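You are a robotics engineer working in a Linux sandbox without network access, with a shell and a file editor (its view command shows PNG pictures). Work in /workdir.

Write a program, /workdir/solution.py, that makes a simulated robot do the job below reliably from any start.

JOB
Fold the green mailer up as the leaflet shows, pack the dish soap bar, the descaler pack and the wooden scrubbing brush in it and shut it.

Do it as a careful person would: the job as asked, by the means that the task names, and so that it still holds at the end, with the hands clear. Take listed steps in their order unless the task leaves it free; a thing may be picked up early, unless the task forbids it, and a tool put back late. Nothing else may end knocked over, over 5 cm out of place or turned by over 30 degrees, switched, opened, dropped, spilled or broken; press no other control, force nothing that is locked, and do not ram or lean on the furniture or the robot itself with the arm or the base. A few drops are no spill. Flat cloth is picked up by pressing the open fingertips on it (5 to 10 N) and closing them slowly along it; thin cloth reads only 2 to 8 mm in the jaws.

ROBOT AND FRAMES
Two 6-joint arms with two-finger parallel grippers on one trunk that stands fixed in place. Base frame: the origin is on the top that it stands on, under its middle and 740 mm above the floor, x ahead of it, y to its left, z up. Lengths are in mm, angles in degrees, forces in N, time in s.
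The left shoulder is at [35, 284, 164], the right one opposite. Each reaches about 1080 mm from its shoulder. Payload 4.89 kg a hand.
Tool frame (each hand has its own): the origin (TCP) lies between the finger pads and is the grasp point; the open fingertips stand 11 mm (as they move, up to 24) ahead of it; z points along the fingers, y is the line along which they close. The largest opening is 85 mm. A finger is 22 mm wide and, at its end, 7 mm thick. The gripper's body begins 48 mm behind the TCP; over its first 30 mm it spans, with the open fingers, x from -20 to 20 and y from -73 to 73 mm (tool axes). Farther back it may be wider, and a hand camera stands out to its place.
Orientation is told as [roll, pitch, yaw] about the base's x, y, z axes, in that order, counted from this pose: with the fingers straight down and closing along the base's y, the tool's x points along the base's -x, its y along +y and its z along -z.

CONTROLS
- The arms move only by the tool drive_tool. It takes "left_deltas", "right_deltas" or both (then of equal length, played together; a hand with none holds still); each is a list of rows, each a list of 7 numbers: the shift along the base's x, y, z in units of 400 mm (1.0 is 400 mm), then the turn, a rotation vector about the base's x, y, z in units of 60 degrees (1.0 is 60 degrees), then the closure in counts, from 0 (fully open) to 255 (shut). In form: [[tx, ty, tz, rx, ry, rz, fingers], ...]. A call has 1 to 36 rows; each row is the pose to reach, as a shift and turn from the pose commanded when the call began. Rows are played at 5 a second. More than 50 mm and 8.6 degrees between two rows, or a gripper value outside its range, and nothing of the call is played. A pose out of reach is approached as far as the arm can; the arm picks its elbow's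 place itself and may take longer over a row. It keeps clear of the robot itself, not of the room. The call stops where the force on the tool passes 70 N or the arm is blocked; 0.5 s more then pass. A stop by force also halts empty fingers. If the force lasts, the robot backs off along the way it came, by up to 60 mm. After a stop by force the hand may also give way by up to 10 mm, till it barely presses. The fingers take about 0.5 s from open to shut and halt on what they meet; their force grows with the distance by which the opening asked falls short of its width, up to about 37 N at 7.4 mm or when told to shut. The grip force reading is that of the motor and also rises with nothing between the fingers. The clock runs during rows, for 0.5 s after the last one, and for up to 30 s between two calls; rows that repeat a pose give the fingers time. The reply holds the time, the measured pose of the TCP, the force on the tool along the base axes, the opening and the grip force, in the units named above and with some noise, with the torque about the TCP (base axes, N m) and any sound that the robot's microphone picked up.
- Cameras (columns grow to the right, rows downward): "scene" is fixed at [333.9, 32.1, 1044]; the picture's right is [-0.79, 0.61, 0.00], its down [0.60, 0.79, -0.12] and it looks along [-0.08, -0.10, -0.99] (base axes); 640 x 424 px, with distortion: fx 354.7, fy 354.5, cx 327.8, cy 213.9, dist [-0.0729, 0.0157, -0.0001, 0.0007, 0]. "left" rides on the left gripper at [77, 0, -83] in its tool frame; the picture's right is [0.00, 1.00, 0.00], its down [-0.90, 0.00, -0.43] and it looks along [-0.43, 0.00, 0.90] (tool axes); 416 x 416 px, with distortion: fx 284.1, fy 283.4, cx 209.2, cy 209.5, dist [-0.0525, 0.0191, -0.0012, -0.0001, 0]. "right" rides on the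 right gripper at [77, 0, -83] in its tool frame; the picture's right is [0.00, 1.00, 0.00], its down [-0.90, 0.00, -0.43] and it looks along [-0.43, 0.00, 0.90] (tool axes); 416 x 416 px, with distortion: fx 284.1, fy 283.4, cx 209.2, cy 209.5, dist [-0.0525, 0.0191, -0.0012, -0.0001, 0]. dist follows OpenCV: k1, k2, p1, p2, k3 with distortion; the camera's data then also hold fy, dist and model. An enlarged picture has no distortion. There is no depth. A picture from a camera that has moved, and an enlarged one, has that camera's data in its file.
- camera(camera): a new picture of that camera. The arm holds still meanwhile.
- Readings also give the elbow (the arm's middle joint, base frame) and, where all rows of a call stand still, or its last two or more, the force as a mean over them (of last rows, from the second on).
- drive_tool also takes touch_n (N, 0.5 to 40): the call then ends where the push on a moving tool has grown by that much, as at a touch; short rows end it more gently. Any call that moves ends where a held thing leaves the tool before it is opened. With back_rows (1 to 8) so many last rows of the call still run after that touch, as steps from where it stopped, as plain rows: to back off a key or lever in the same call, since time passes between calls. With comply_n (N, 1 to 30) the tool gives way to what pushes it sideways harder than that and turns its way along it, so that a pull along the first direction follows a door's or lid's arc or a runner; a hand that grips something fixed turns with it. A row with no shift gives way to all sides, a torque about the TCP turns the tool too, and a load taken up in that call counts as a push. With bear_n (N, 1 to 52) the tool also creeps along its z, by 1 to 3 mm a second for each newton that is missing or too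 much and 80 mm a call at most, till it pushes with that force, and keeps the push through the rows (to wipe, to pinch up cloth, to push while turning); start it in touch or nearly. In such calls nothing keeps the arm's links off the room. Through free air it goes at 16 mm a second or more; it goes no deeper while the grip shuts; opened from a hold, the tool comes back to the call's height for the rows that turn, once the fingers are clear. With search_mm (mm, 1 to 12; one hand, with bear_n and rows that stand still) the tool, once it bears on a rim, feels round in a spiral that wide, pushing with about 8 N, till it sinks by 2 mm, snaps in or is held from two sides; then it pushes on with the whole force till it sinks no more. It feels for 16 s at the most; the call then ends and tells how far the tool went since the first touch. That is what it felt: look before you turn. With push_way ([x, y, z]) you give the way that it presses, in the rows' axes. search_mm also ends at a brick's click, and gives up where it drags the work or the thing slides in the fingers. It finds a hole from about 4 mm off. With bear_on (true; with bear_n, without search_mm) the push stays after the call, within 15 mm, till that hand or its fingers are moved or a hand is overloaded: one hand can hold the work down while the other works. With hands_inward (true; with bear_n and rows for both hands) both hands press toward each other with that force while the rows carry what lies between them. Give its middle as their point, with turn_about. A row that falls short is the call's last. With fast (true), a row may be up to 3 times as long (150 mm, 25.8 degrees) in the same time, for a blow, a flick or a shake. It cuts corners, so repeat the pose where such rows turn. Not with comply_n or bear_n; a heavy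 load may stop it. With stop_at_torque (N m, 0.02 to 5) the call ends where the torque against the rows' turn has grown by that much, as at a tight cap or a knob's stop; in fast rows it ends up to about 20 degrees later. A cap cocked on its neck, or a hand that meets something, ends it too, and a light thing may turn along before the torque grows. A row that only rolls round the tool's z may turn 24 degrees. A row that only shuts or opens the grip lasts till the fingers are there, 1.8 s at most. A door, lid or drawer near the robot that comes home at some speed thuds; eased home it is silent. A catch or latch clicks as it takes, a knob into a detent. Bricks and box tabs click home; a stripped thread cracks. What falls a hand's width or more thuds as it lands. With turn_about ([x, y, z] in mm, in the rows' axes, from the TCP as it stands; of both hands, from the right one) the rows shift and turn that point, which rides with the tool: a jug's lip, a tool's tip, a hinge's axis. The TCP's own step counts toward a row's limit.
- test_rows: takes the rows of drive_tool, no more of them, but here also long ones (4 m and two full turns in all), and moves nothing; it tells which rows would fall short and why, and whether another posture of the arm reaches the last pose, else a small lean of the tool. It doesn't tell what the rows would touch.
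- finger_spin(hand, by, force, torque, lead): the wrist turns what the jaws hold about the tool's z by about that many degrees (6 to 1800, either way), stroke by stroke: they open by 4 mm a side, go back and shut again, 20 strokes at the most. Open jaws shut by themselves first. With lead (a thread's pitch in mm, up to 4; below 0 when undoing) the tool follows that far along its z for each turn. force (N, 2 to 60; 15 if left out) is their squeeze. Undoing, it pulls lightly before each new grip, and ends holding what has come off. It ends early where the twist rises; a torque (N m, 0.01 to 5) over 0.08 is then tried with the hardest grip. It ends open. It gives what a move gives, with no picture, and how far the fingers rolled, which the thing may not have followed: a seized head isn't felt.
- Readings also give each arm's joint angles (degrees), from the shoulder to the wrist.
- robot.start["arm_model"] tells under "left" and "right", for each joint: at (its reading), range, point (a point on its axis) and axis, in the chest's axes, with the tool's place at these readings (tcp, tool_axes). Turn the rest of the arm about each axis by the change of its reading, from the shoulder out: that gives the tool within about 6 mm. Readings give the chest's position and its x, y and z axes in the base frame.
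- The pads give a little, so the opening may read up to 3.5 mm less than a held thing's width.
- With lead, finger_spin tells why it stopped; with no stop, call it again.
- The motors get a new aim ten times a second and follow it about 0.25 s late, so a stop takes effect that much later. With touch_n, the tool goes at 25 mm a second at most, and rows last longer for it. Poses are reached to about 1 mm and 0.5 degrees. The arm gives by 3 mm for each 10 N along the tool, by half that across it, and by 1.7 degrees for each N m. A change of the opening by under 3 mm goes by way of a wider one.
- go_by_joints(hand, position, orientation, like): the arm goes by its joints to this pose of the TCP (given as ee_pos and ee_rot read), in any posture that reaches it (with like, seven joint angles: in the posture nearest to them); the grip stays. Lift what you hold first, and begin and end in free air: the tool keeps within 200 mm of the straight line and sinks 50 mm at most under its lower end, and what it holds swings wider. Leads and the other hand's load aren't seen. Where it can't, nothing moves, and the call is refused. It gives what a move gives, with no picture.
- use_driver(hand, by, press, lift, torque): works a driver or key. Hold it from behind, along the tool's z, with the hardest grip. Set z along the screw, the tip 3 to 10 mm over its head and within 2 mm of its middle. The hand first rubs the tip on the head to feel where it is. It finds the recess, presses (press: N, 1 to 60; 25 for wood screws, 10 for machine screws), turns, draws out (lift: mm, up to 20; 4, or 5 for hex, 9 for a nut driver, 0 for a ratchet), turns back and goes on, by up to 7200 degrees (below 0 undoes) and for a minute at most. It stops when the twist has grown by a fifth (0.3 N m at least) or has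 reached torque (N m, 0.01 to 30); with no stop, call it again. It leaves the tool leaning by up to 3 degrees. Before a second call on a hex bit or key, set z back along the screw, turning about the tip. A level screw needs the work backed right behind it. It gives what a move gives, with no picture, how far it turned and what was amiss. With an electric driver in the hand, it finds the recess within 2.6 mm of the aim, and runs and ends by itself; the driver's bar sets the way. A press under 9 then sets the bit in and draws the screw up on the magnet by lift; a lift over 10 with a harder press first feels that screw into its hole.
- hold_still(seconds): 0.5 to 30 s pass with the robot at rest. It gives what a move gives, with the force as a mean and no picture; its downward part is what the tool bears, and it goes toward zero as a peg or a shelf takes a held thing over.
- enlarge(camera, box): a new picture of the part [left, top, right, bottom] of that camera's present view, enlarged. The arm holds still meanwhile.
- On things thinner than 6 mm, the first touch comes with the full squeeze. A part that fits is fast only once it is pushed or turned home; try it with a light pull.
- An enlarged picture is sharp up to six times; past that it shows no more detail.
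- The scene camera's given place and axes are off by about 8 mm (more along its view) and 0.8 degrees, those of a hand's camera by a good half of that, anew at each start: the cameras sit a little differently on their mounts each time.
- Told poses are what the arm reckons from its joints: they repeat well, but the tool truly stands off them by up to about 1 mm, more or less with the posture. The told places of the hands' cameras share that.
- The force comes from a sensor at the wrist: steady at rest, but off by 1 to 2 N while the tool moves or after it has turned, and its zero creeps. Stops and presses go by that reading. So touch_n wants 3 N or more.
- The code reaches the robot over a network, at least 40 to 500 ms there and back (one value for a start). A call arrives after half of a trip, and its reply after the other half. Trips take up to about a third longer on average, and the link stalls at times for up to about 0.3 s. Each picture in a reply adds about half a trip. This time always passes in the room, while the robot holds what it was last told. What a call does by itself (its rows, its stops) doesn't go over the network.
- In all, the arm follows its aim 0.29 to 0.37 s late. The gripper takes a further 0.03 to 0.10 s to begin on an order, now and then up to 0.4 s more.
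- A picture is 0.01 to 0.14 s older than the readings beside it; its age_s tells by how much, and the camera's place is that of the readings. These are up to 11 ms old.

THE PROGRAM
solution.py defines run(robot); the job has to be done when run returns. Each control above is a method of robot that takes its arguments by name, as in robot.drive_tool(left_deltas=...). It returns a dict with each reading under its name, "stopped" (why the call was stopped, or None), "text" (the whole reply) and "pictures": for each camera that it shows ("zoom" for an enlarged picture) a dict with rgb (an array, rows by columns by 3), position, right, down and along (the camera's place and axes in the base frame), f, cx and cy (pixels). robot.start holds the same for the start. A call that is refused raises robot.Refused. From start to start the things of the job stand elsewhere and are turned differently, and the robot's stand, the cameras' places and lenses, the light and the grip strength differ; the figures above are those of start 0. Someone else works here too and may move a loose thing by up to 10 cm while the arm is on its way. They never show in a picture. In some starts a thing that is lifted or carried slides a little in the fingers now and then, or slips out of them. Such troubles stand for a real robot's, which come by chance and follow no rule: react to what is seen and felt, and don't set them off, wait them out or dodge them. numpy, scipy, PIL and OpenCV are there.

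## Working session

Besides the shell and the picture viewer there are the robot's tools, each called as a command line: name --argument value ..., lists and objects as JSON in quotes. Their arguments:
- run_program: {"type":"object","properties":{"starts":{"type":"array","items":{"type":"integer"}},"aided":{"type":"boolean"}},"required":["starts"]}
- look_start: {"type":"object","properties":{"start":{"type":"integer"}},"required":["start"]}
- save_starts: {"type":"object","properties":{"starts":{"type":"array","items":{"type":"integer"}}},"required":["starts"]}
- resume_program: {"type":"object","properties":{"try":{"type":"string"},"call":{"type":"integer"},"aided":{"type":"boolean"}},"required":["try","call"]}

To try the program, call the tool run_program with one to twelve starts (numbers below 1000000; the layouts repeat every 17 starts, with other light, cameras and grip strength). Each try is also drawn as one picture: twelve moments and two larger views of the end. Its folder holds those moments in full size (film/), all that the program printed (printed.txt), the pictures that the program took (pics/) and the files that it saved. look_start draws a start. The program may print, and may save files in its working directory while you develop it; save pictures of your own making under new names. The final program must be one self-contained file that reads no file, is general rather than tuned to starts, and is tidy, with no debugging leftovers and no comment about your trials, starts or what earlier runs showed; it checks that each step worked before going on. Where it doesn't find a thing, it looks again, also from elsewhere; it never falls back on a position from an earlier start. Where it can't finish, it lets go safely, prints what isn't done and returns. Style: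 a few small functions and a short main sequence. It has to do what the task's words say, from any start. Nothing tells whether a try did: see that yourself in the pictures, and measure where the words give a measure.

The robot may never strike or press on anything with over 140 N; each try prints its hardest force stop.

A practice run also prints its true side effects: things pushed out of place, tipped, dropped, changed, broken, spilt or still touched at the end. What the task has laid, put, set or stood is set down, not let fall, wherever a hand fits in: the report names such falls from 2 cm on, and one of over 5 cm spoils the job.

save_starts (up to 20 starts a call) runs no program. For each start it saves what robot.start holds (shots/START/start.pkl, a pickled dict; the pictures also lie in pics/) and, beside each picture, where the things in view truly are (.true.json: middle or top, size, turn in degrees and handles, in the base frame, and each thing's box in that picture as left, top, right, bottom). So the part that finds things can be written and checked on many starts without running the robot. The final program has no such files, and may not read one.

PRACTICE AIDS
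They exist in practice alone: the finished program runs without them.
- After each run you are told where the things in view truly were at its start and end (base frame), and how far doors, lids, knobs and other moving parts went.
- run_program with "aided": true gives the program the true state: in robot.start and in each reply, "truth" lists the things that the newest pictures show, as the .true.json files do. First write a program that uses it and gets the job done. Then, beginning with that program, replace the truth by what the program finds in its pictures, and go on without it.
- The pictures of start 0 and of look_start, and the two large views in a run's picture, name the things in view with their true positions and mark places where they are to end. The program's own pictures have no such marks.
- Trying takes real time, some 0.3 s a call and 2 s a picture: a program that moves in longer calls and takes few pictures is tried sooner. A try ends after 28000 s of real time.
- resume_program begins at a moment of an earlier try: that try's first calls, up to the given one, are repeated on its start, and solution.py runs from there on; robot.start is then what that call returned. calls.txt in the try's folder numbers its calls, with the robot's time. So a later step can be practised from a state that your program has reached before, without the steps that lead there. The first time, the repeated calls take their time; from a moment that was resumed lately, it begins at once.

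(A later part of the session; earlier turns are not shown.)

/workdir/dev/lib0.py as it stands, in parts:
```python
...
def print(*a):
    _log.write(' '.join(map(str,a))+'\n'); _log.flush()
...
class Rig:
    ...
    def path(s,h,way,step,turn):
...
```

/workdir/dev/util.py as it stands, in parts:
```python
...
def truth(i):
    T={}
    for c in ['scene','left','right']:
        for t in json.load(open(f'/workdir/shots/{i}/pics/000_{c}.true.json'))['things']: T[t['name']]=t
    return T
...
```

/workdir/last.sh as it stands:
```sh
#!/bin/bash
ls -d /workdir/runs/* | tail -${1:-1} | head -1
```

```bash
cd /workdir; python3 -c "
import pickle
o=pickle.load(open('$(./last.sh)/tests.pkl','rb'))
print(o[0][1].keys())
for P,r in o[:6]: print(r['text'][:900]); print()
"
```

```text
dict_keys(['stopped', 'text', 'right hand would fall short', 'pictures'])
right hand would fall short: row 29, 30, 31, 32, 33, 34, 35, 36 (row 29: the arm would meet the robot's body; short by 10.0 mm and 2.0 degrees; no clear posture reaches the last pose from here)

right hand would fall short: row 29, 30, 31, 32, 33, 34, 35, 36 (row 29: the arm would meet the other arm; short by 11.0 mm and 1.0 degrees; no clear posture reaches the last pose from here)

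left hand would fall short: row 25, 26 (row 25: the arm would meet the other arm; short by 8.0 mm and 1.0 degrees; no clear posture reaches the last pose from here; it does with the tool turned by [-10.0, -9.0, -7.0] degrees about the base axes)

right hand would fall short: row 27, 28, 29, 30, 31, 32, 33, 34, 35, 36 (row 27: the arm would meet the robot's body; short by 5.0 mm and 1.0 degrees; no clear posture reaches the last pose from here; it does with the tool turned by [-18.0, 17.0, 17.0] degrees about the base axes)

right hand would fall short: row 30, 31, 32, 33, 34, 35, 36 (row 30: the arm would meet the other arm; short by 11.0 mm and 2.0 degrees; no clear posture reaches the last pose from here; it does with the tool turned by [14.0, -22.0, 16.0] degrees about the base axes)

left hand would fall short: row 28, 29 (row 28: the arm would meet the other arm; short by 8.0 mm and 2.0 degrees; another posture of the arm reaches the last pose)
right hand would fall short: row 27, 28 (row 27: the arm would meet the other arm; short by 5.0 mm and 2.0 degrees; another posture of the arm reaches the last pose)
```

```bash
cd /workdir && ls -la . dev runs && cat dev/lib0.py
```

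```text
.:
total 44
drwxr-xr-x  7 agent agent 4096 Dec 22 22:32 .
drwxr-xr-x 22 root  root  4096 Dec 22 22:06 ..
drwxr-xr-x  2 agent agent 4096 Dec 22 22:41 dev
-rwxr-xr-x  1 agent agent   60 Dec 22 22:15 last.sh
drwxr-xr-x  2 agent agent 4096 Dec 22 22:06 pics
drwxr-xr-x 18 agent agent 4096 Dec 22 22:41 runs
drwxr-xr-x 24 agent agent 4096 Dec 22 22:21 shots
-rw-r--r--  1 agent agent 5472 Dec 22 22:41 solution.py
drwxr-xr-x  3 agent agent 4096 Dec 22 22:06 start0

dev:
total 15064
drwxr-xr-x 2 agent agent    4096 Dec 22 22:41 .
drwxr-xr-x 7 agent agent    4096 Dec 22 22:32 ..
-rw-r--r-- 1 agent agent 1399286 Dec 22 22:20 a.png
-rw-r--r-- 1 agent agent 3372817 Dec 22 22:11 all0.png
-rw-r--r-- 1 agent agent 3186600 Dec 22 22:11 all1.png
-rw-r--r-- 1 agent agent  873584 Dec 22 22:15 b.png
-rw-r--r-- 1 agent agent     798 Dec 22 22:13 e1.py
-rw-r--r-- 1 agent agent    1578 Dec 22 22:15 e2.py
-rw-r--r-- 1 agent agent    1025 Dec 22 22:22 e3.py
-rw-r--r-- 1 agent agent    1462 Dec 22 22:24 e4.py
-rw-r--r-- 1 agent agent    3686 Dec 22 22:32 e5.py
-rw-r--r-- 1 agent agent    1194 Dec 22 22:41 e6.py
-rw-r--r-- 1 agent agent    3067 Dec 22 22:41 kin.py
-rw-r--r-- 1 agent agent 2772659 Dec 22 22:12 leaf.png
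-rw-r--r-- 1 agent agent  860018 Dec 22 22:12 leaf0.png
-rw-r--r-- 1 agent agent    4278 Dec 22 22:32 lib0.py
-rw-r--r-- 1 agent agent     934 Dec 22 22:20 sh.py
-rw-r--r-- 1 agent agent 2897407 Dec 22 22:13 tops.png
-rw-r--r-- 1 agent agent    1622 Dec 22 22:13 util.py

runs:
total 72
drwxr-xr-x 18 agent agent 4096 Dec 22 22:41 .
drwxr-xr-x  7 agent agent 4096 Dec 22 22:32 ..
drwxr-xr-x  4 agent agent 4096 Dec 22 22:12 002_start15
drwxr-xr-x  4 agent agent 4096 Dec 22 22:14 003_start16
drwxr-xr-x  4 agent agent 4096 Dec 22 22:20 004_start16
drwxr-xr-x  4 agent agent 4096 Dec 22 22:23 006_start16
drwxr-xr-x  4 agent agent 4096 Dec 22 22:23 006_start33
drwxr-xr-x  4 agent agent 4096 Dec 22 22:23 006_start50
drwxr-xr-x  4 agent agent 4096 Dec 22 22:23 006_start67
drwxr-xr-x  4 agent agent 4096 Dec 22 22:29 007_start16
drwxr-xr-x  4 agent agent 4096 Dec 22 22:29 007_start33
drwxr-xr-x  4 agent agent 4096 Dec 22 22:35 008_start10
drwxr-xr-x  4 agent agent 4096 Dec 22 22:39 008_start101
drwxr-xr-x  4 agent agent 4096 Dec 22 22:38 008_start16
drwxr-xr-x  4 agent agent 4096 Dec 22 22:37 008_start33
drwxr-xr-x  4 agent agent 4096 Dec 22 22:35 008_start50
drwxr-xr-x  4 agent agent 4096 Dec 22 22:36 008_start67
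drwxr-xr-x  4 agent agent 4096 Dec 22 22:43 009_start4
import numpy as np, json, time
from scipy.spatial.transform import Rotation as Rot
_log=open('log.txt','w')
def print(*a):
    _log.write(' '.join(map(str,a))+'\n'); _log.flush()
np.set_printoptions(suppress=True,precision=1)
DOWN=np.diag([-1.,1,-1])
def rot(axis,deg):
    a=np.asarray(axis,float); return Rot.from_rotvec(a/np.linalg.norm(a)*np.radians(deg)).as_matrix()
X,Y,Z=np.eye(3)
class Rig:
    def __init__(s,robot):
        s.r=robot; s.last=robot.start; s.cmd={}; s.grip={}; s.T={}; s.n=0; s.M=np.eye(3); s.tag=''
        for h in ('left','right'):
            s.sync(h); s.grip[h]=float(np.clip((85-s.last[h+'_finger_gap'])*3,0,255))
            if s.grip[h]>248: s.grip[h]=255
        s.note(robot.start)
    def note(s,r):
        for t in r.get('truth') or []: s.T[t['name'].replace('green mailer ','')]=t
        return r
    def meas(s,h):
        return np.array(s.last[h+'_ee_pos'],float), Rot.from_euler('xyz',s.last[h+'_ee_rot'],degrees=True).as_matrix()@DOWN
    def sync(s,h): s.cmd[h]=s.meas(h)
    def path(s,h,way,step,turn):
        p,R=s.cmd[h]; g=s.grip[h]; out=[]
        for w in way:
            q=p if w[0] is None else np.asarray(w[0],float); S=R if len(w)<2 or w[1] is None else w[1]; k=g if len(w)<3 else w[2]
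            rv=Rot.from_matrix(S@R.T).as_rotvec()
            n=max(1,int(np.ceil(max(np.linalg.norm(q-p)/step,np.degrees(np.linalg.norm(rv))/turn)-1e-6)))
            for i in range(1,n+1): out.append((p+(q-p)*i/n,Rot.from_rotvec(rv*i/n).as_matrix()@R,g+(k-g)*i/n))
            p,R,g=q,S,k
        return out
    def go(s,left=None,right=None,step=40,turn=8,**kw):
        P={h:s.path(h,w,step,turn) for h,w in (('left',left),('right',right)) if w}
        n=max(map(len,P.values()))
        for h in P: P[h]+= [P[h][-1]]*(n-len(P[h]))
        for i in range(0,n,36):
            a={}
            for h in P:
                p,R=s.cmd[h]
                a[h+'_deltas']=[[*map(float,(q-p)/400),*map(float,np.degrees(Rot.from_matrix(S@R.T).as_rotvec())/60),float(g)] for q,S,g in P[h][i:i+36]]
            s.last=r=s.note(s.r.drive_tool(**a,**kw)); s.n+=1
            for h in P:
                q,S,g=P[h][i:i+36][-1]; s.cmd[h]=(q,S); s.grip[h]=g
                m,M=s.meas(h)
                print(f"#{s.n} {s.tag} {h[0]} err {s.M.T@(m-q)} {np.degrees(Rot.from_matrix(M@S.T).magnitude()):.1f} FL {s.M.T@r['left_contact_force']} FR {s.M.T@r['right_contact_force']} gap {r[h+'_finger_gap']}", s.state(r) if h==list(P)[-1] else '')
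            ex=[l for l in r['text'].split('\n') if not l.startswith(('left_','right_','time','chest','left joints allow','right joints allow'))]
            if ex: print('    ',ex)
            if r['stopped']:
                print('   STOP',r['stopped'])
                for h in P: s.sync(h)
                break
        return r
    def cam(s,c):
        s.n+=1; r=s.note(s.r.camera(camera=c)); s.show(r,c); return r
    def zoom(s,c,box):
        s.n+=1; r=s.note(s.r.enlarge(camera=c,box=box)); s.show(r,c); return r
    def state(s,r):
        o=[]
        for t in sorted(r.get('truth') or [],key=lambda t:t['name']):
            n=t['name']
            if n=='green mailer': o.append(f"box{[int(x) for x in t['centre']]},{t['yaw']:.0f},{t['tilt']:.0f}")
            elif 'now' in t and abs(t['now'])>0.5: o.append(''.join(w[0] for w in n.split()[2:]).upper()+f"{t['now']:.0f}")
        return ' '.join(o)
    def show(s,r,c): print(f'#{s.n} cam {c}:',s.state(r))
    def frame(s,c=None,yaw=None):
        t=s.T['green mailer']; s.c=np.array([*(t['centre'][:2] if c is None else c),0.]); s.M=rot(Z,t['yaw'] if yaw is None else yaw)
    def tip(s,p,lean=(0,0),xdir=(0,1,0),grip=255,reach=24):
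        """tip at p (box frame); the body leans towards (u,v) by that many degrees; camera side towards xdir"""
        a=np.hypot(*lean); up=Z if a==0 else rot(np.cross(Z,[*lean,0]),a)@Z
        z=-up; x=np.asarray(xdir,float); x=x-z*(x@z); x/=np.linalg.norm(x)
        R=s.M@np.stack([x,np.cross(z,x),z],1)
        return (s.c+s.M@np.asarray(p,float)-reach*R[:,2],R,grip)
    def wait(s,t):
        s.n+=1; s.last=s.r.hold_still(seconds=t); return s.last
def variant(robot):
    return int(np.argmin(abs(np.array([427.8,462.7,448.3,453.4,444.1,453.9,500.8])-robot.start['pictures']['scene']['f'])))
```

```bash
cd /workdir && cat dev/kin.py && cat dev/util.py && cat dev/sh.py && cat last.sh
```

```text
import numpy as np
MIR=np.diag([1.,-1,1])
def ik(hand,p,R):
    """returns q(6), capsules in base frame; None if out of reach"""
    m=MIR if hand=='left' else np.eye(3)
    p=m@p; x=m@R[:,0]; z=m@R[:,2]
    B=np.array([60,-420,164.]); W=p-242*z-B
    d=np.hypot(W[0],W[1])
    if d<135: return None
    q1=np.arctan2(W[1],W[0])-np.arcsin(134/d)
    r=np.array([np.cos(q1),np.sin(q1),0]); l=np.array([-r[1],r[0],0]); Z=np.array([0,0,1.])
    d5=np.cross(z,l); d5/=np.linalg.norm(d5)
    P=W-100*d5; a,b=P@r,P[2]
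    c=(a*a+b*b-425**2-392**2)/(2*425*392)
    if abs(c)>1: return None
    q4=np.arccos(c); q2=np.arctan2(a,b)-np.arctan2(392*np.sin(q4),425+392*np.cos(q4))
    q5=q2+q4+np.pi/2-np.arctan2(d5@r,d5[2])
    q6=np.arccos(z@l)
    q7=np.arctan2(np.cross(-d5,x)@z,-d5@x)
    up=r*np.sin(q2)+Z*np.cos(q2); E=B+425*up; fo=r*np.sin(q2+q4)+Z*np.cos(q2+q4); W1=E+7*l+392*fo; W2=W1+127*l; W3=W2+100*d5
    caps={'base':(B-100*Z,B+20*Z,60),'shoulder':(B+38*l,B+158*l,60),'upper':(B+138*l,B+138*l+400*up,50),'elbow':(E+27*l,E+147*l,55),'fore':(E+7*l+10*fo,W1-2*fo,38),
      'w1':(W1-20*l,W1+120*l,40),'w2':(W2-10*d5,W3+10*d5,40),'w3':(W3-20*z,W3+70*z,40)}
    return np.degrees([q1,q2,q4,q5,q6,q7]),{k:(m@a,m@b,r) for k,(a,b,r) in caps.items()}
LO=np.array([-170,-95,2,-66,-170,-175]);HI=np.array([170,112,164,273,170,175])
def gripcaps(p,R,grip):
    o=1-grip/255; gap=42.5*o; tip=np.interp(o,[0,.5,1],[24,22,11]); T=lambda x,y,h:p+R@np.array([x,y,-h])
    c={'body':(T(0,0,90),T(0,0,140),38),'cam':(T(82,0,98),T(82,0,99),21),'box':(T(40,0,92),T(40,0,110),20)}
    k1=(np.interp(o,[0,.5,1],[22,43,66]),np.interp(o,[0,.5,1],[26,28,40])); k2=(np.interp(o,[0,.5,1],[55,61,62]),np.interp(o,[0,.5,1],[62,74,87]))
    for s in (-1,1):
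        c[f'fin{s}']=(T(0,s*(gap+5),8-tip),T(0,s*(gap+7),42-tip),9); c[f'link{s}']=(T(0,s*k1[0],k1[1]),T(0,s*k2[0],k2[1]),10)
    return c
def segd(a,b,c,d):
    u=b-a;v=d-c;w=a-c;A=u@u;B=u@v;C=v@v;D=u@w;E=v@w;den=A*C-B*B
    s=min(1,max(0,(B*E-C*D)/den)) if den>1e-9 else 0
    t=(B*s+E)/C
    if t<0: t=0;s=min(1,max(0,-D/A))
    elif t>1: t=1;s=min(1,max(0,(B-D)/A))
    return np.linalg.norm(w+s*u-t*v)
def capd(A,B):
    return min((segd(a[0],a[1],b[0],b[1])-a[2]-b[2],k+'/'+j) for k,a in A.items() for j,b in B.items())
POLE={'pole':(np.array([0,0,0.]),np.array([0,0,900.]),25)}
def arm(hand,p,R,grip=255):
    r=ik(hand,p,R)
    if r is None: return None
    q,c=r; c.update(gripcaps(p,R,grip)); return q,c
def selfd(c):
    near={k:c[k] for k in ('base','shoulder','upper')}; far={k:v for k,v in c.items() if k not in ('base','shoulder','upper','elbow','fore')}
    return min(capd(near,far),capd({k:c[k] for k in ('base','shoulder')},{'fore':c['fore']}))
if __name__=='__main__':
    from scipy.spatial.transform import Rotation as Rot
    D=np.diag([-1.,1,-1])
    print(ik('right',np.array([300.1,-127.7,259.4]),Rot.from_euler('xyz',[.1,19.7,0],degrees=True).as_matrix()@D)[0],[24.2, -9.3, 0.0, 108.8, 81.5, 81.9, 23.0])
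    print(ik('left',np.array([541.1, 377.8, 247.5]),D)[0],[-11.1, -2.0, 0.0, 106.7, 104.7, 90.0, -11.1])
import numpy as np, cv2, json, pickle
from PIL import Image
def project(p, P):
    P=np.asarray(P,float)-np.asarray(p['position'])
    z=P@np.asarray(p['along']); x=P@np.asarray(p['right'])/z; y=P@np.asarray(p['down'])/z
    if p.get('dist') is not None:
        k1,k2,p1,p2,k3=p['dist']; r=x*x+y*y; g=1+k1*r+k2*r*r+k3*r**3
        x,y=x*g+2*p1*x*y+p2*(r+2*x*x), y*g+p1*(r+2*y*y)+2*p2*x*y
    return np.stack([p['f']*x+p['cx'], p.get('fy',p['f'])*y+p['cy']],-1)
def topview(p, x0,x1,y0,y1,s=1.,z=0):
    # rows: x decreasing; cols: y decreasing
    X,Y=np.meshgrid(np.arange(x1,x0,-s),np.arange(y1,y0,-s),indexing='ij')
    uv=project(p,np.stack([X,Y,0*X+z],-1)).astype(np.float32)
    return cv2.remap(p['rgb'],uv[...,0],uv[...,1],cv2.INTER_CUBIC)
def loadpic(f):
    p=json.load(open(f[:-4]+'.json')); p['rgb']=np.array(Image.open(f).convert('RGB'))
    for k in ['position','right','down','along']: p[k]=np.array(p[k])
    return p
def start(i): return pickle.load(open(f'/workdir/shots/{i}/start.pkl','rb'))
def truth(i):
    T={}
    for c in ['scene','left','right']:
        for t in json.load(open(f'/workdir/shots/{i}/pics/000_{c}.true.json'))['things']: T[t['name']]=t
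    return T
def sheet(ims,n,fn,size=None):
    ims=[Image.fromarray(i) if isinstance(i,np.ndarray) else (Image.open(i) if isinstance(i,str) else i) for i in ims]
    if size: ims=[i.resize((int(i.width*size/i.height),size),Image.LANCZOS) for i in ims]
    w=max(i.width for i in ims);h=max(i.height for i in ims)
    W=Image.new('RGB',(w*n,h*((len(ims)+n-1)//n)))
    for j,im in enumerate(ims): W.paste(im,(w*(j%n),h*(j//n)))
    W.save(fn)
import sys,glob,subprocess
from util import *
# usage: sh.py run ncols size idx...
r=sys.argv[1]
d=sorted(glob.glob('/workdir/runs/*'))[int(r)] if r.startswith('-') else glob.glob(f'/workdir/runs/{int(r):03d}_*')[0]
f=sorted(glob.glob(d+'/pics/*.png'),key=lambda x:(int(x.split('/')[-1].split('_')[0]),x))
f=[x for x in f if not x.split('/')[-1].startswith('000')]
idx=[]
for a in sys.argv[4:]:
    if ':' in a: idx+=list(range(len(f)))[slice(*[int(x) if x else None for x in a.split(':')])]
    else: idx.append(int(a))
idx=idx or range(len(f))
ims=[]
for i in idx:
    im=Image.open(f[i]).convert('RGB'); S=int(sys.argv[3])
    if im.width>im.height: im=im.crop(((im.width-im.height)//2,0,(im.width+im.height)//2,im.height))
    im=np.array(im.resize((S,S),Image.LANCZOS)); cv2.putText(im,f'{i} '+f[i].split('/')[-1][:-4],(4,16),0,.55,(255,255,0),1); ims.append(im)
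sheet(ims,int(sys.argv[2]),'/workdir/dev/a.png'); print(d,len(f))
#!/bin/bash
ls -d /workdir/runs/* | tail -${1:-1} | head -1
```

View /workdir/dev/leaf0.png

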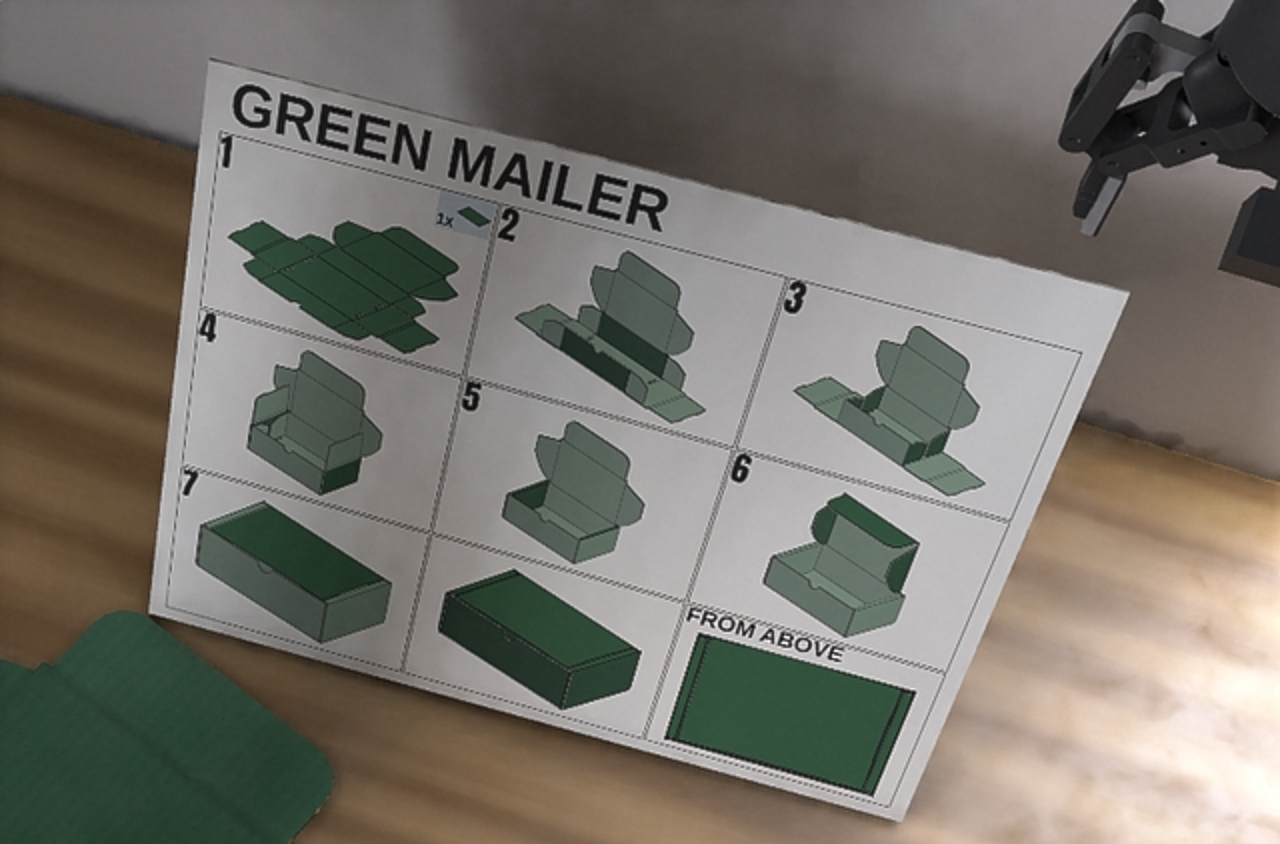

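View /workdir/dev/tops.png

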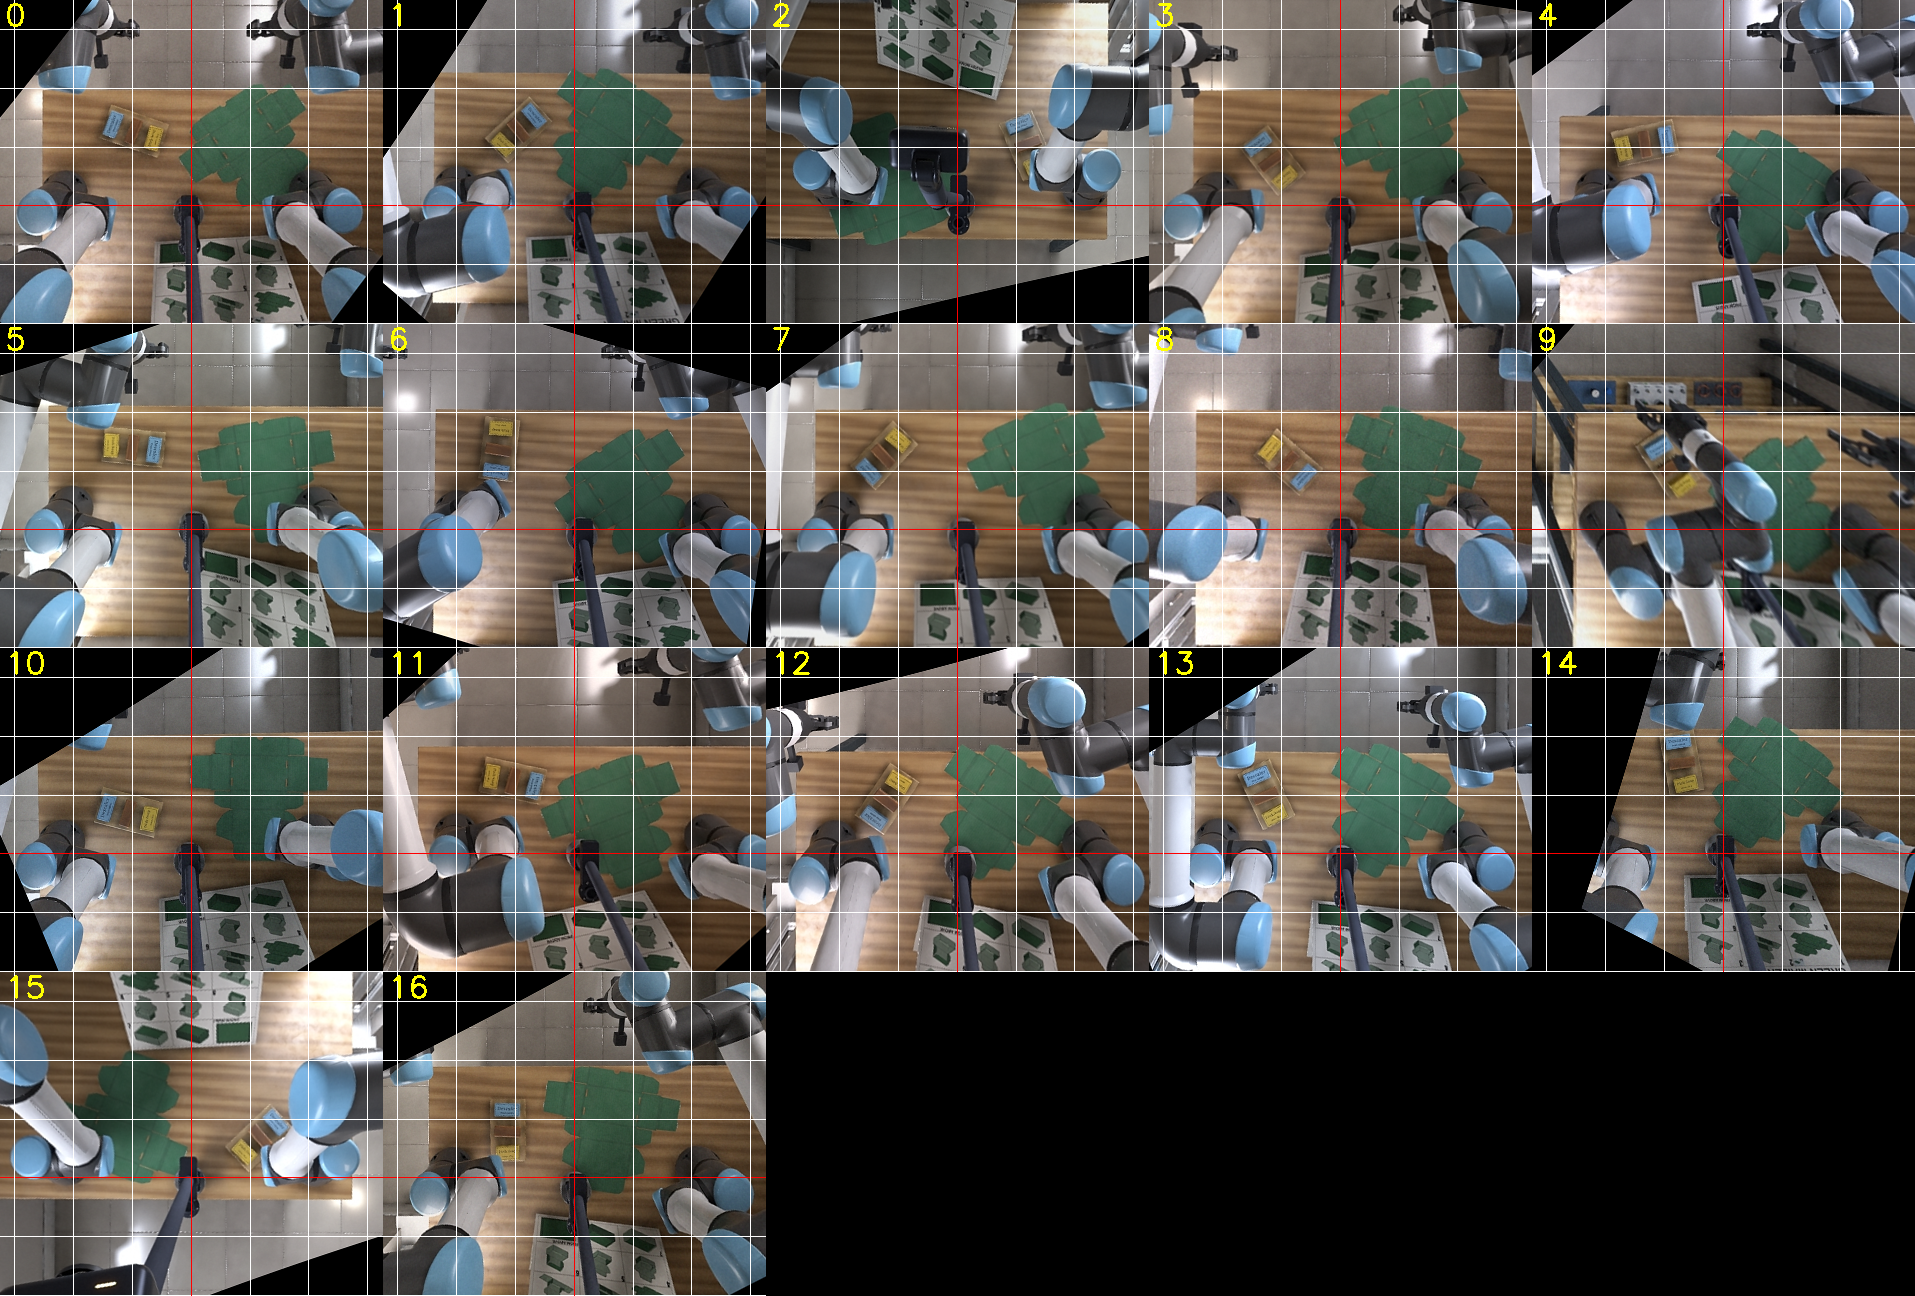

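```bash
cd /workdir && cat dev/e5.py dev/e6.py; ls runs/008_start16 runs/008_start16/film; cat runs/008_start16/log.txt | cut -c1-200 | head -40; python -c "
import sys; sys.path.insert(0,'dev')
from util import *
for i in range(17):
    T=truth(i); b=T['green mailer']
    print(i,b['centre'],b['yaw'],[(k,[round(x) for x in v['centre']],round(v['yaw'])) for k,v in T.items() if 'board' in k or 'leaf' in k])
import json
print(json.dumps(list(truth(0).values())[:4]))
"
```

```text
def run(robot):
    V=variant(robot)
    g=Rig(robot); t=g.tip
    g.frame(*(((273,-127.7),81.1) if V<6 else ()))
    def arc(h,out,L,a,dn=-1.2):
        r=np.radians(a); out=np.array([*out,0.])
        return np.array([*h,1.5])+L*(out*np.cos(r)+Z*np.sin(r))+dn*(Z*np.cos(r)-out*np.sin(r))
    def setup(hh,hp,H,wh,wp,K,depth=-7):
        wp=np.array(wp)
        g.go(**{hh:[t((*hp,150),**H),t((*hp,14),**H)],wh:[t(wp+150*Z,**K),t(wp+20*Z,**K)]})
        g.go(**{hh:[t((*hp,depth),**H)],wh:[t(wp,**K)]},step=5)
    def sweep(wh,f,stops,K,d=4):
        a0=stops[0]
        for a in stops[1:]:
            g.tag=f'a{a}'; g.go(**{wh:[t(f(b),**K) for b in np.linspace(a0,a,int(abs(a-a0)/d)+2)[1:]]}); a0=a
    def stay(wh,s):
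        g.wait(s); g.tag=f'after{s}s'; g.go(**{wh:[(None,)]})
    if V in (0,5):
        K=dict(xdir=(0,-1,0) if V==0 else (0,1,0)); H=dict(lean=(30,15),xdir=(0,1,0))
        f=lambda a,I=5,dn=-1.2:arc((-55,-58.75),(0,-1),62.7-I,a,dn)-11*Y
        setup('left',(10,25),H,'right',f(0,-5),K)
        g.go(right=[t(f(0),**K)],step=3)
        sweep('right',f,[0,60,90,110,132],K)
        if V==0: stay('right',30)
        p=lambda a:f(a,8,-1.5)+(22*Y*0 if a<90 else 0)
        g.go(right=[t(f(132,-25,-10),**K),t(f(60,-25,-10),**K)]); stay('right',3)
        if V==5:
            g.go(right=[t(f(35,-25,-10),**K),t(p(35),**K)])
            for hold in (0,0,10,20):
                g.go(right=[t(p(a),**K) for a in range(40,91,10)]+[t(f(a,3,-1.5),**K) for a in range(100,131,10)])
                if hold: stay('right',hold)
                g.tag='rel'; g.go(right=[t(f(a,3,-1.5),**K) for a in range(120,34,-17)])
        else:
            q=lambda a:arc((-55,-58.75),(0,-1),50,a,1.5)+11*Y
            g.go(right=[t(q(120)+40*Z,**K),t(q(120),**K)])
            for a in (70,55,35):
                sweep('right',q,[105,a,105],K,15)
    if V==1:
        K=dict(xdir=(-1,0,0)); H=dict(lean=(25,15),xdir=(0,1,0))
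        f=lambda a,I=3,dn=-1.2:arc((-95,-85),(-1,0),54.5-I,a,dn)-11*X
        setup('left',(40,-20),H,'right',f(0,-5),K)
        g.go(right=[t(f(0),**K)],step=3)
        sweep('right',f,[0,60,90,120,140],K)
        g.tag='rel'; g.go(right=[t(f(120,-25,-10),**K),t(f(60,-25,-10),**K),t(f(30,-15),**K),t(f(30,8),**K)])
        p=lambda a:arc((-95,-85),(-1,0),54.5,a,-1.5)
        for top,hold in ((160,0),(175,0),(175,10)):
            g.tag=f'top{top}'; g.go(right=[t(f(a,8),**K) for a in range(40,91,10)]+[t(f(a,8),**K) for a in np.linspace(100,top,8)])
            if hold: stay('right',hold)
            g.tag='rel'; g.go(right=[t(f(a,8),**K) for a in np.linspace(top,40,8)])
    if V==2:
        K=dict(xdir=(0,1,0)); H=dict(lean=(0,0),xdir=(0,1,0),grip=0,reach=11)
        f=lambda a,I=3:arc((98,53.5-I-a/60+11),(1,0),120,a)
        setup('right',(-10,0),H,'left',f(0,-5),K)
        g.go(left=[t(f(0),**K)],step=3)
        sweep('left',f,[0,10,20,40,60,80],K)
        g.tag='rel'; g.go(left=[t(f(80,-15),**K)])
    if V==3:
        K=dict(xdir=(0,1,0),lean=(6,0),grip=128,reach=22); H=dict(lean=(-10,0),xdir=(0,1,0))
        f=lambda a,I=4:arc((165,0),(1,0),64-I,a)+np.array([-21,0,2.7])
        setup('right',(-50,0),H,'left',f(0,-5),K)
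        g.go(left=[t(f(0),**K)],step=3)
        sweep('left',f,[0,30,60,90,110,130,150],K)
        g.tag='rel'; g.go(left=[t(f(120,-25),**K)])
    if V==6:
        K=dict(xdir=(-1,0,0)); H=dict(lean=(0,-20),xdir=(0,-1,0),grip=0,reach=11)
        f=lambda a,I=3:arc((82.5-I-a/60+11,58.75),(0,1),195,a)
        setup('left',(0,-20),H,'right',f(0,-5),K,-4)
        g.go(right=[t(f(0),**K)],step=3)
        sweep('right',f,[0,10,20,30,45,60,80],K,3)
        g.tag='rel'; g.go(right=[t(f(80,-15),**K)])
    g.cam('scene')
import pickle
def run(robot):
    g=Rig(robot); rng=np.random.default_rng(1); out=[]
    g.go(left=[([420,200,150],DOWN,255)],right=[([420,-200,150],DOWN,255)])
    def rR(m):
        a=rng.uniform(0,6.3); return rot([np.cos(a),np.sin(a),0],rng.uniform(0,m))@rot(Z,rng.uniform(-110,110))@DOWN
    for i in range(150):
        k=i%3
        if k==0:
            a=rng.uniform(0,1.6); T={'right':(np.array([60+130*np.cos(a),-420+130*np.sin(a),rng.uniform(30,200)]),rR(35))}
        elif k==1: T={'right':(np.array([rng.uniform(-30,120),rng.uniform(-100,350),rng.uniform(30,300)]),rR(35))}
        else:
            c=np.array([rng.uniform(250,400),rng.uniform(-150,0),40]); T={'right':(c+rng.normal(0,15,3),rR(35)),'left':(c+rng.normal(0,15,3)+Z*rng.uniform(0,100),rR(35))}
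        a={};P={}
        for h,(q,S) in T.items():
            p,R=g.cmd[h]; rv=Rot.from_matrix(S@R.T).as_rotvec()
            a[h+'_deltas']=[[*map(float,(q-p)*j/36/400),*map(float,np.degrees(rv)*j/36/60),255] for j in range(1,37)]
            P[h]=[(p+(q-p)*j/36,Rot.from_rotvec(rv*j/36).as_matrix()@R) for j in range(1,37)]
        r=robot.test_rows(**a); out.append((P,r))
    pickle.dump(out,open('tests.pkl','wb'))
runs/008_start16:
calls.txt
film
film.png
log.txt
pics
printed.txt
solution.py

runs/008_start16/film:
00_0s.png
01_6s.png
02_14s.png
03_14s.png
04_21s.png
05_52s.png
06_59s.png
07_65s.png
08_70s.png
09_70s.png
10_73s.png
11_73s.png
#1  l err [0.5 0.  0.1] 0.1 FL [-0.3 -2.4  0.2] FR [-0.2 -7.1  1.2] gap 0.0 
#1  r err [-0.2 -0.  -0.2] 0.2 FL [-0.3 -2.4  0.2] FR [-0.2 -7.1  1.2] gap 0.0 box[273, -128, 2],81,0
#2  l err [ 0.9 -0.1 12.3] 1.0 FL [ 4.1 -0.1 29.8] FR [-0.2 -7.   1.2] gap 0.0 
#2  r err [-0.2 -0.7 -0.5] 0.2 FL [ 4.1 -0.1 29.8] FR [-0.2 -7.   1.2] gap 0.0 box[273, -128, 2],81,0
#3  r err [-0.7 -4.3  1.5] 0.9 FL [ 3.3  0.3 30. ] FR [ -2.6 -19.1   0.3] gap 0.0 box[273, -128, 2],81,0 FW2
#4 a60 r err [-0.1  0.   0. ] 0.1 FL [ 3.6  1.1 30.5] FR [-0.4 -7.4  0. ] gap 0.0 box[272, -128, 2],81,0 FW6
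#5 a90 r err [ 0.2 -0.3  0.1] 0.1 FL [ 3.5  0.9 30.2] FR [-0.4 -7.2  0.2] gap 0.0 box[272, -128, 2],81,0 FW6
#6 a110 r err [-0.2 -0.4  0.2] 0.1 FL [ 3.2  0.9 30.3] FR [-0.4 -7.3  0.6] gap 0.0 box[272, -128, 2],81,0 FW6
#7 a132 r err [ 0.4 -0.4  0.2] 0.1 FL [ 3.3  1.1 30.4] FR [-0.8 -7.2  0.6] gap 0.0 box[272, -128, 2],81,0 FW6
#9 after30s r err [ 0.3 -0.4  0.2] 0.1 FL [ 3.5 -0.2 30.2] FR [-0.6 -7.1  0.5] gap 0.0 box[273, -129, 2],81,0 FW6
#10 after30s r err [-0.1  0.1 -0.3] 0.2 FL [ 3.4  0.7 29.8] FR [-1.1 -6.6  0.2] gap 0.0 box[273, -129, 2],81,0 FW6
#12 after3s r err [-0.2  0.2 -0.3] 0.1 FL [ 3.5  0.  29.9] FR [-0.6 -6.7  0.7] gap 0.0 box[273, -129, 2],81,0 FW6
#13 after3s r err [0.2 0.2 0.1] 0.1 FL [ 3.2 -0.7 29.6] FR [-0.6 -6.8  0.6] gap 0.0 box[273, -129, 2],81,0 FW6
#14 a70 r err [-0.3  0.  -0.6] 0.1 FL [ 2.8 -0.1 29.9] FR [-0.7 -6.7  0.4] gap 0.0 box[273, -129, 2],81,0 FW6
#15 a105 r err [ 0.1 -0.3  0.3] 0.1 FL [ 2.9 -0.3 30. ] FR [-0.6 -7.6  0.6] gap 0.0 box[273, -129, 2],81,0 FW6
#16 a55 r err [ 0.1 -0.4 -0.1] 0.1 FL [ 2.7 -0.1 29.6] FR [-0.2 -6.3  0.9] gap 0.0 box[273, -129, 2],81,0 FW6
#17 a105 r err [-0.2 -0.6  0.5] 0.1 FL [ 3.3 -0.4 29.8] FR [-0.5 -7.6  0.4] gap 0.0 box[273, -129, 2],81,0 FW6
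#18 a35 r err [ 0.3 -0.2 -0.2] 0.1 FL [ 2.8 -0.3 29.4] FR [-0.3 -6.6  0.8] gap 0.0 box[273, -129, 2],81,0 FW6
#19 a105 r err [ 0.  -0.2 -0.1] 0.1 FL [ 2.8 -0.4 29.3] FR [-0.6 -7.7  0.6] gap 0.0 box[273, -129, 2],81,0 FW6
#20 cam scene: box[273, -129, 2],81,0 FW6
0 [260.0, -187.0, 2.0] 123.0 [('bread board', [269, 185, 5], -19)]
1 [309.0, -147.0, 2.0] 57.0 []
2 [18.0, 212.0, 2.0] -70.0 [('mailer leaflet', [511, 52, 133], -107)]
3 [292.0, -204.0, 2.0] 115.0 [('bread board', [174, 230, 5], -52)]
4 [96.0, -198.0, 2.0] 57.0 []
5 [240.0, -248.0, 2.0] 99.0 [('bread board', [270, 206, 5], 174)]
6 [179.0, -128.0, 2.0] 124.0 []
7 [278.0, -245.0, 2.0] 114.0 []
8 [274.0, -239.0, 2.0] 70.0 []
9 [177.0, -123.0, 2.0] 128.0 []
10 [276.0, -243.0, 2.0] 88.0 []
11 [180.0, -98.0, 2.0] 111.0 []
12 [218.0, -169.0, 2.0] 56.0 [('bread board', [209, 243, 5], 56)]
13 [231.0, -191.0, 2.0] 62.0 []
14 [279.0, -209.0, 2.0] 55.0 [('bread board', [295, 132, 5], -79)]
15 [146.0, 243.0, 2.0] -110.0 [('mailer leaflet', [551, -4, 133], -87)]
16 [273.0, -128.0, 2.0] 81.0 []
[{"name": "green mailer", "centre": [260.0, -187.0, 2.0], "size": [196.0, 118.0, 3.0], "yaw": 123.0, "tilt": 0, "foot_top_z": [0.0, 3.0]}, {"name": "dish soap bar", "centre": [246.0, 117.0, 18.0], "size": [76.0, 46.0, 18.0], "yaw": -16.0, "tilt": 0, "foot_top_z": [9.0, 27.0]}, {"name": "green mailer inside", "top": [257.0, -189.0, 3.0], "size": [152.0, 91.0], "yaw": 123.0}, {"name": "descaler pack", "centre": [293.0, 253.0, 18.0], "size": [84.0, 42.0, 17.0], "yaw": -21.0, "tilt": 0, "foot_top_z": [9.0, 26.0]}]
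```

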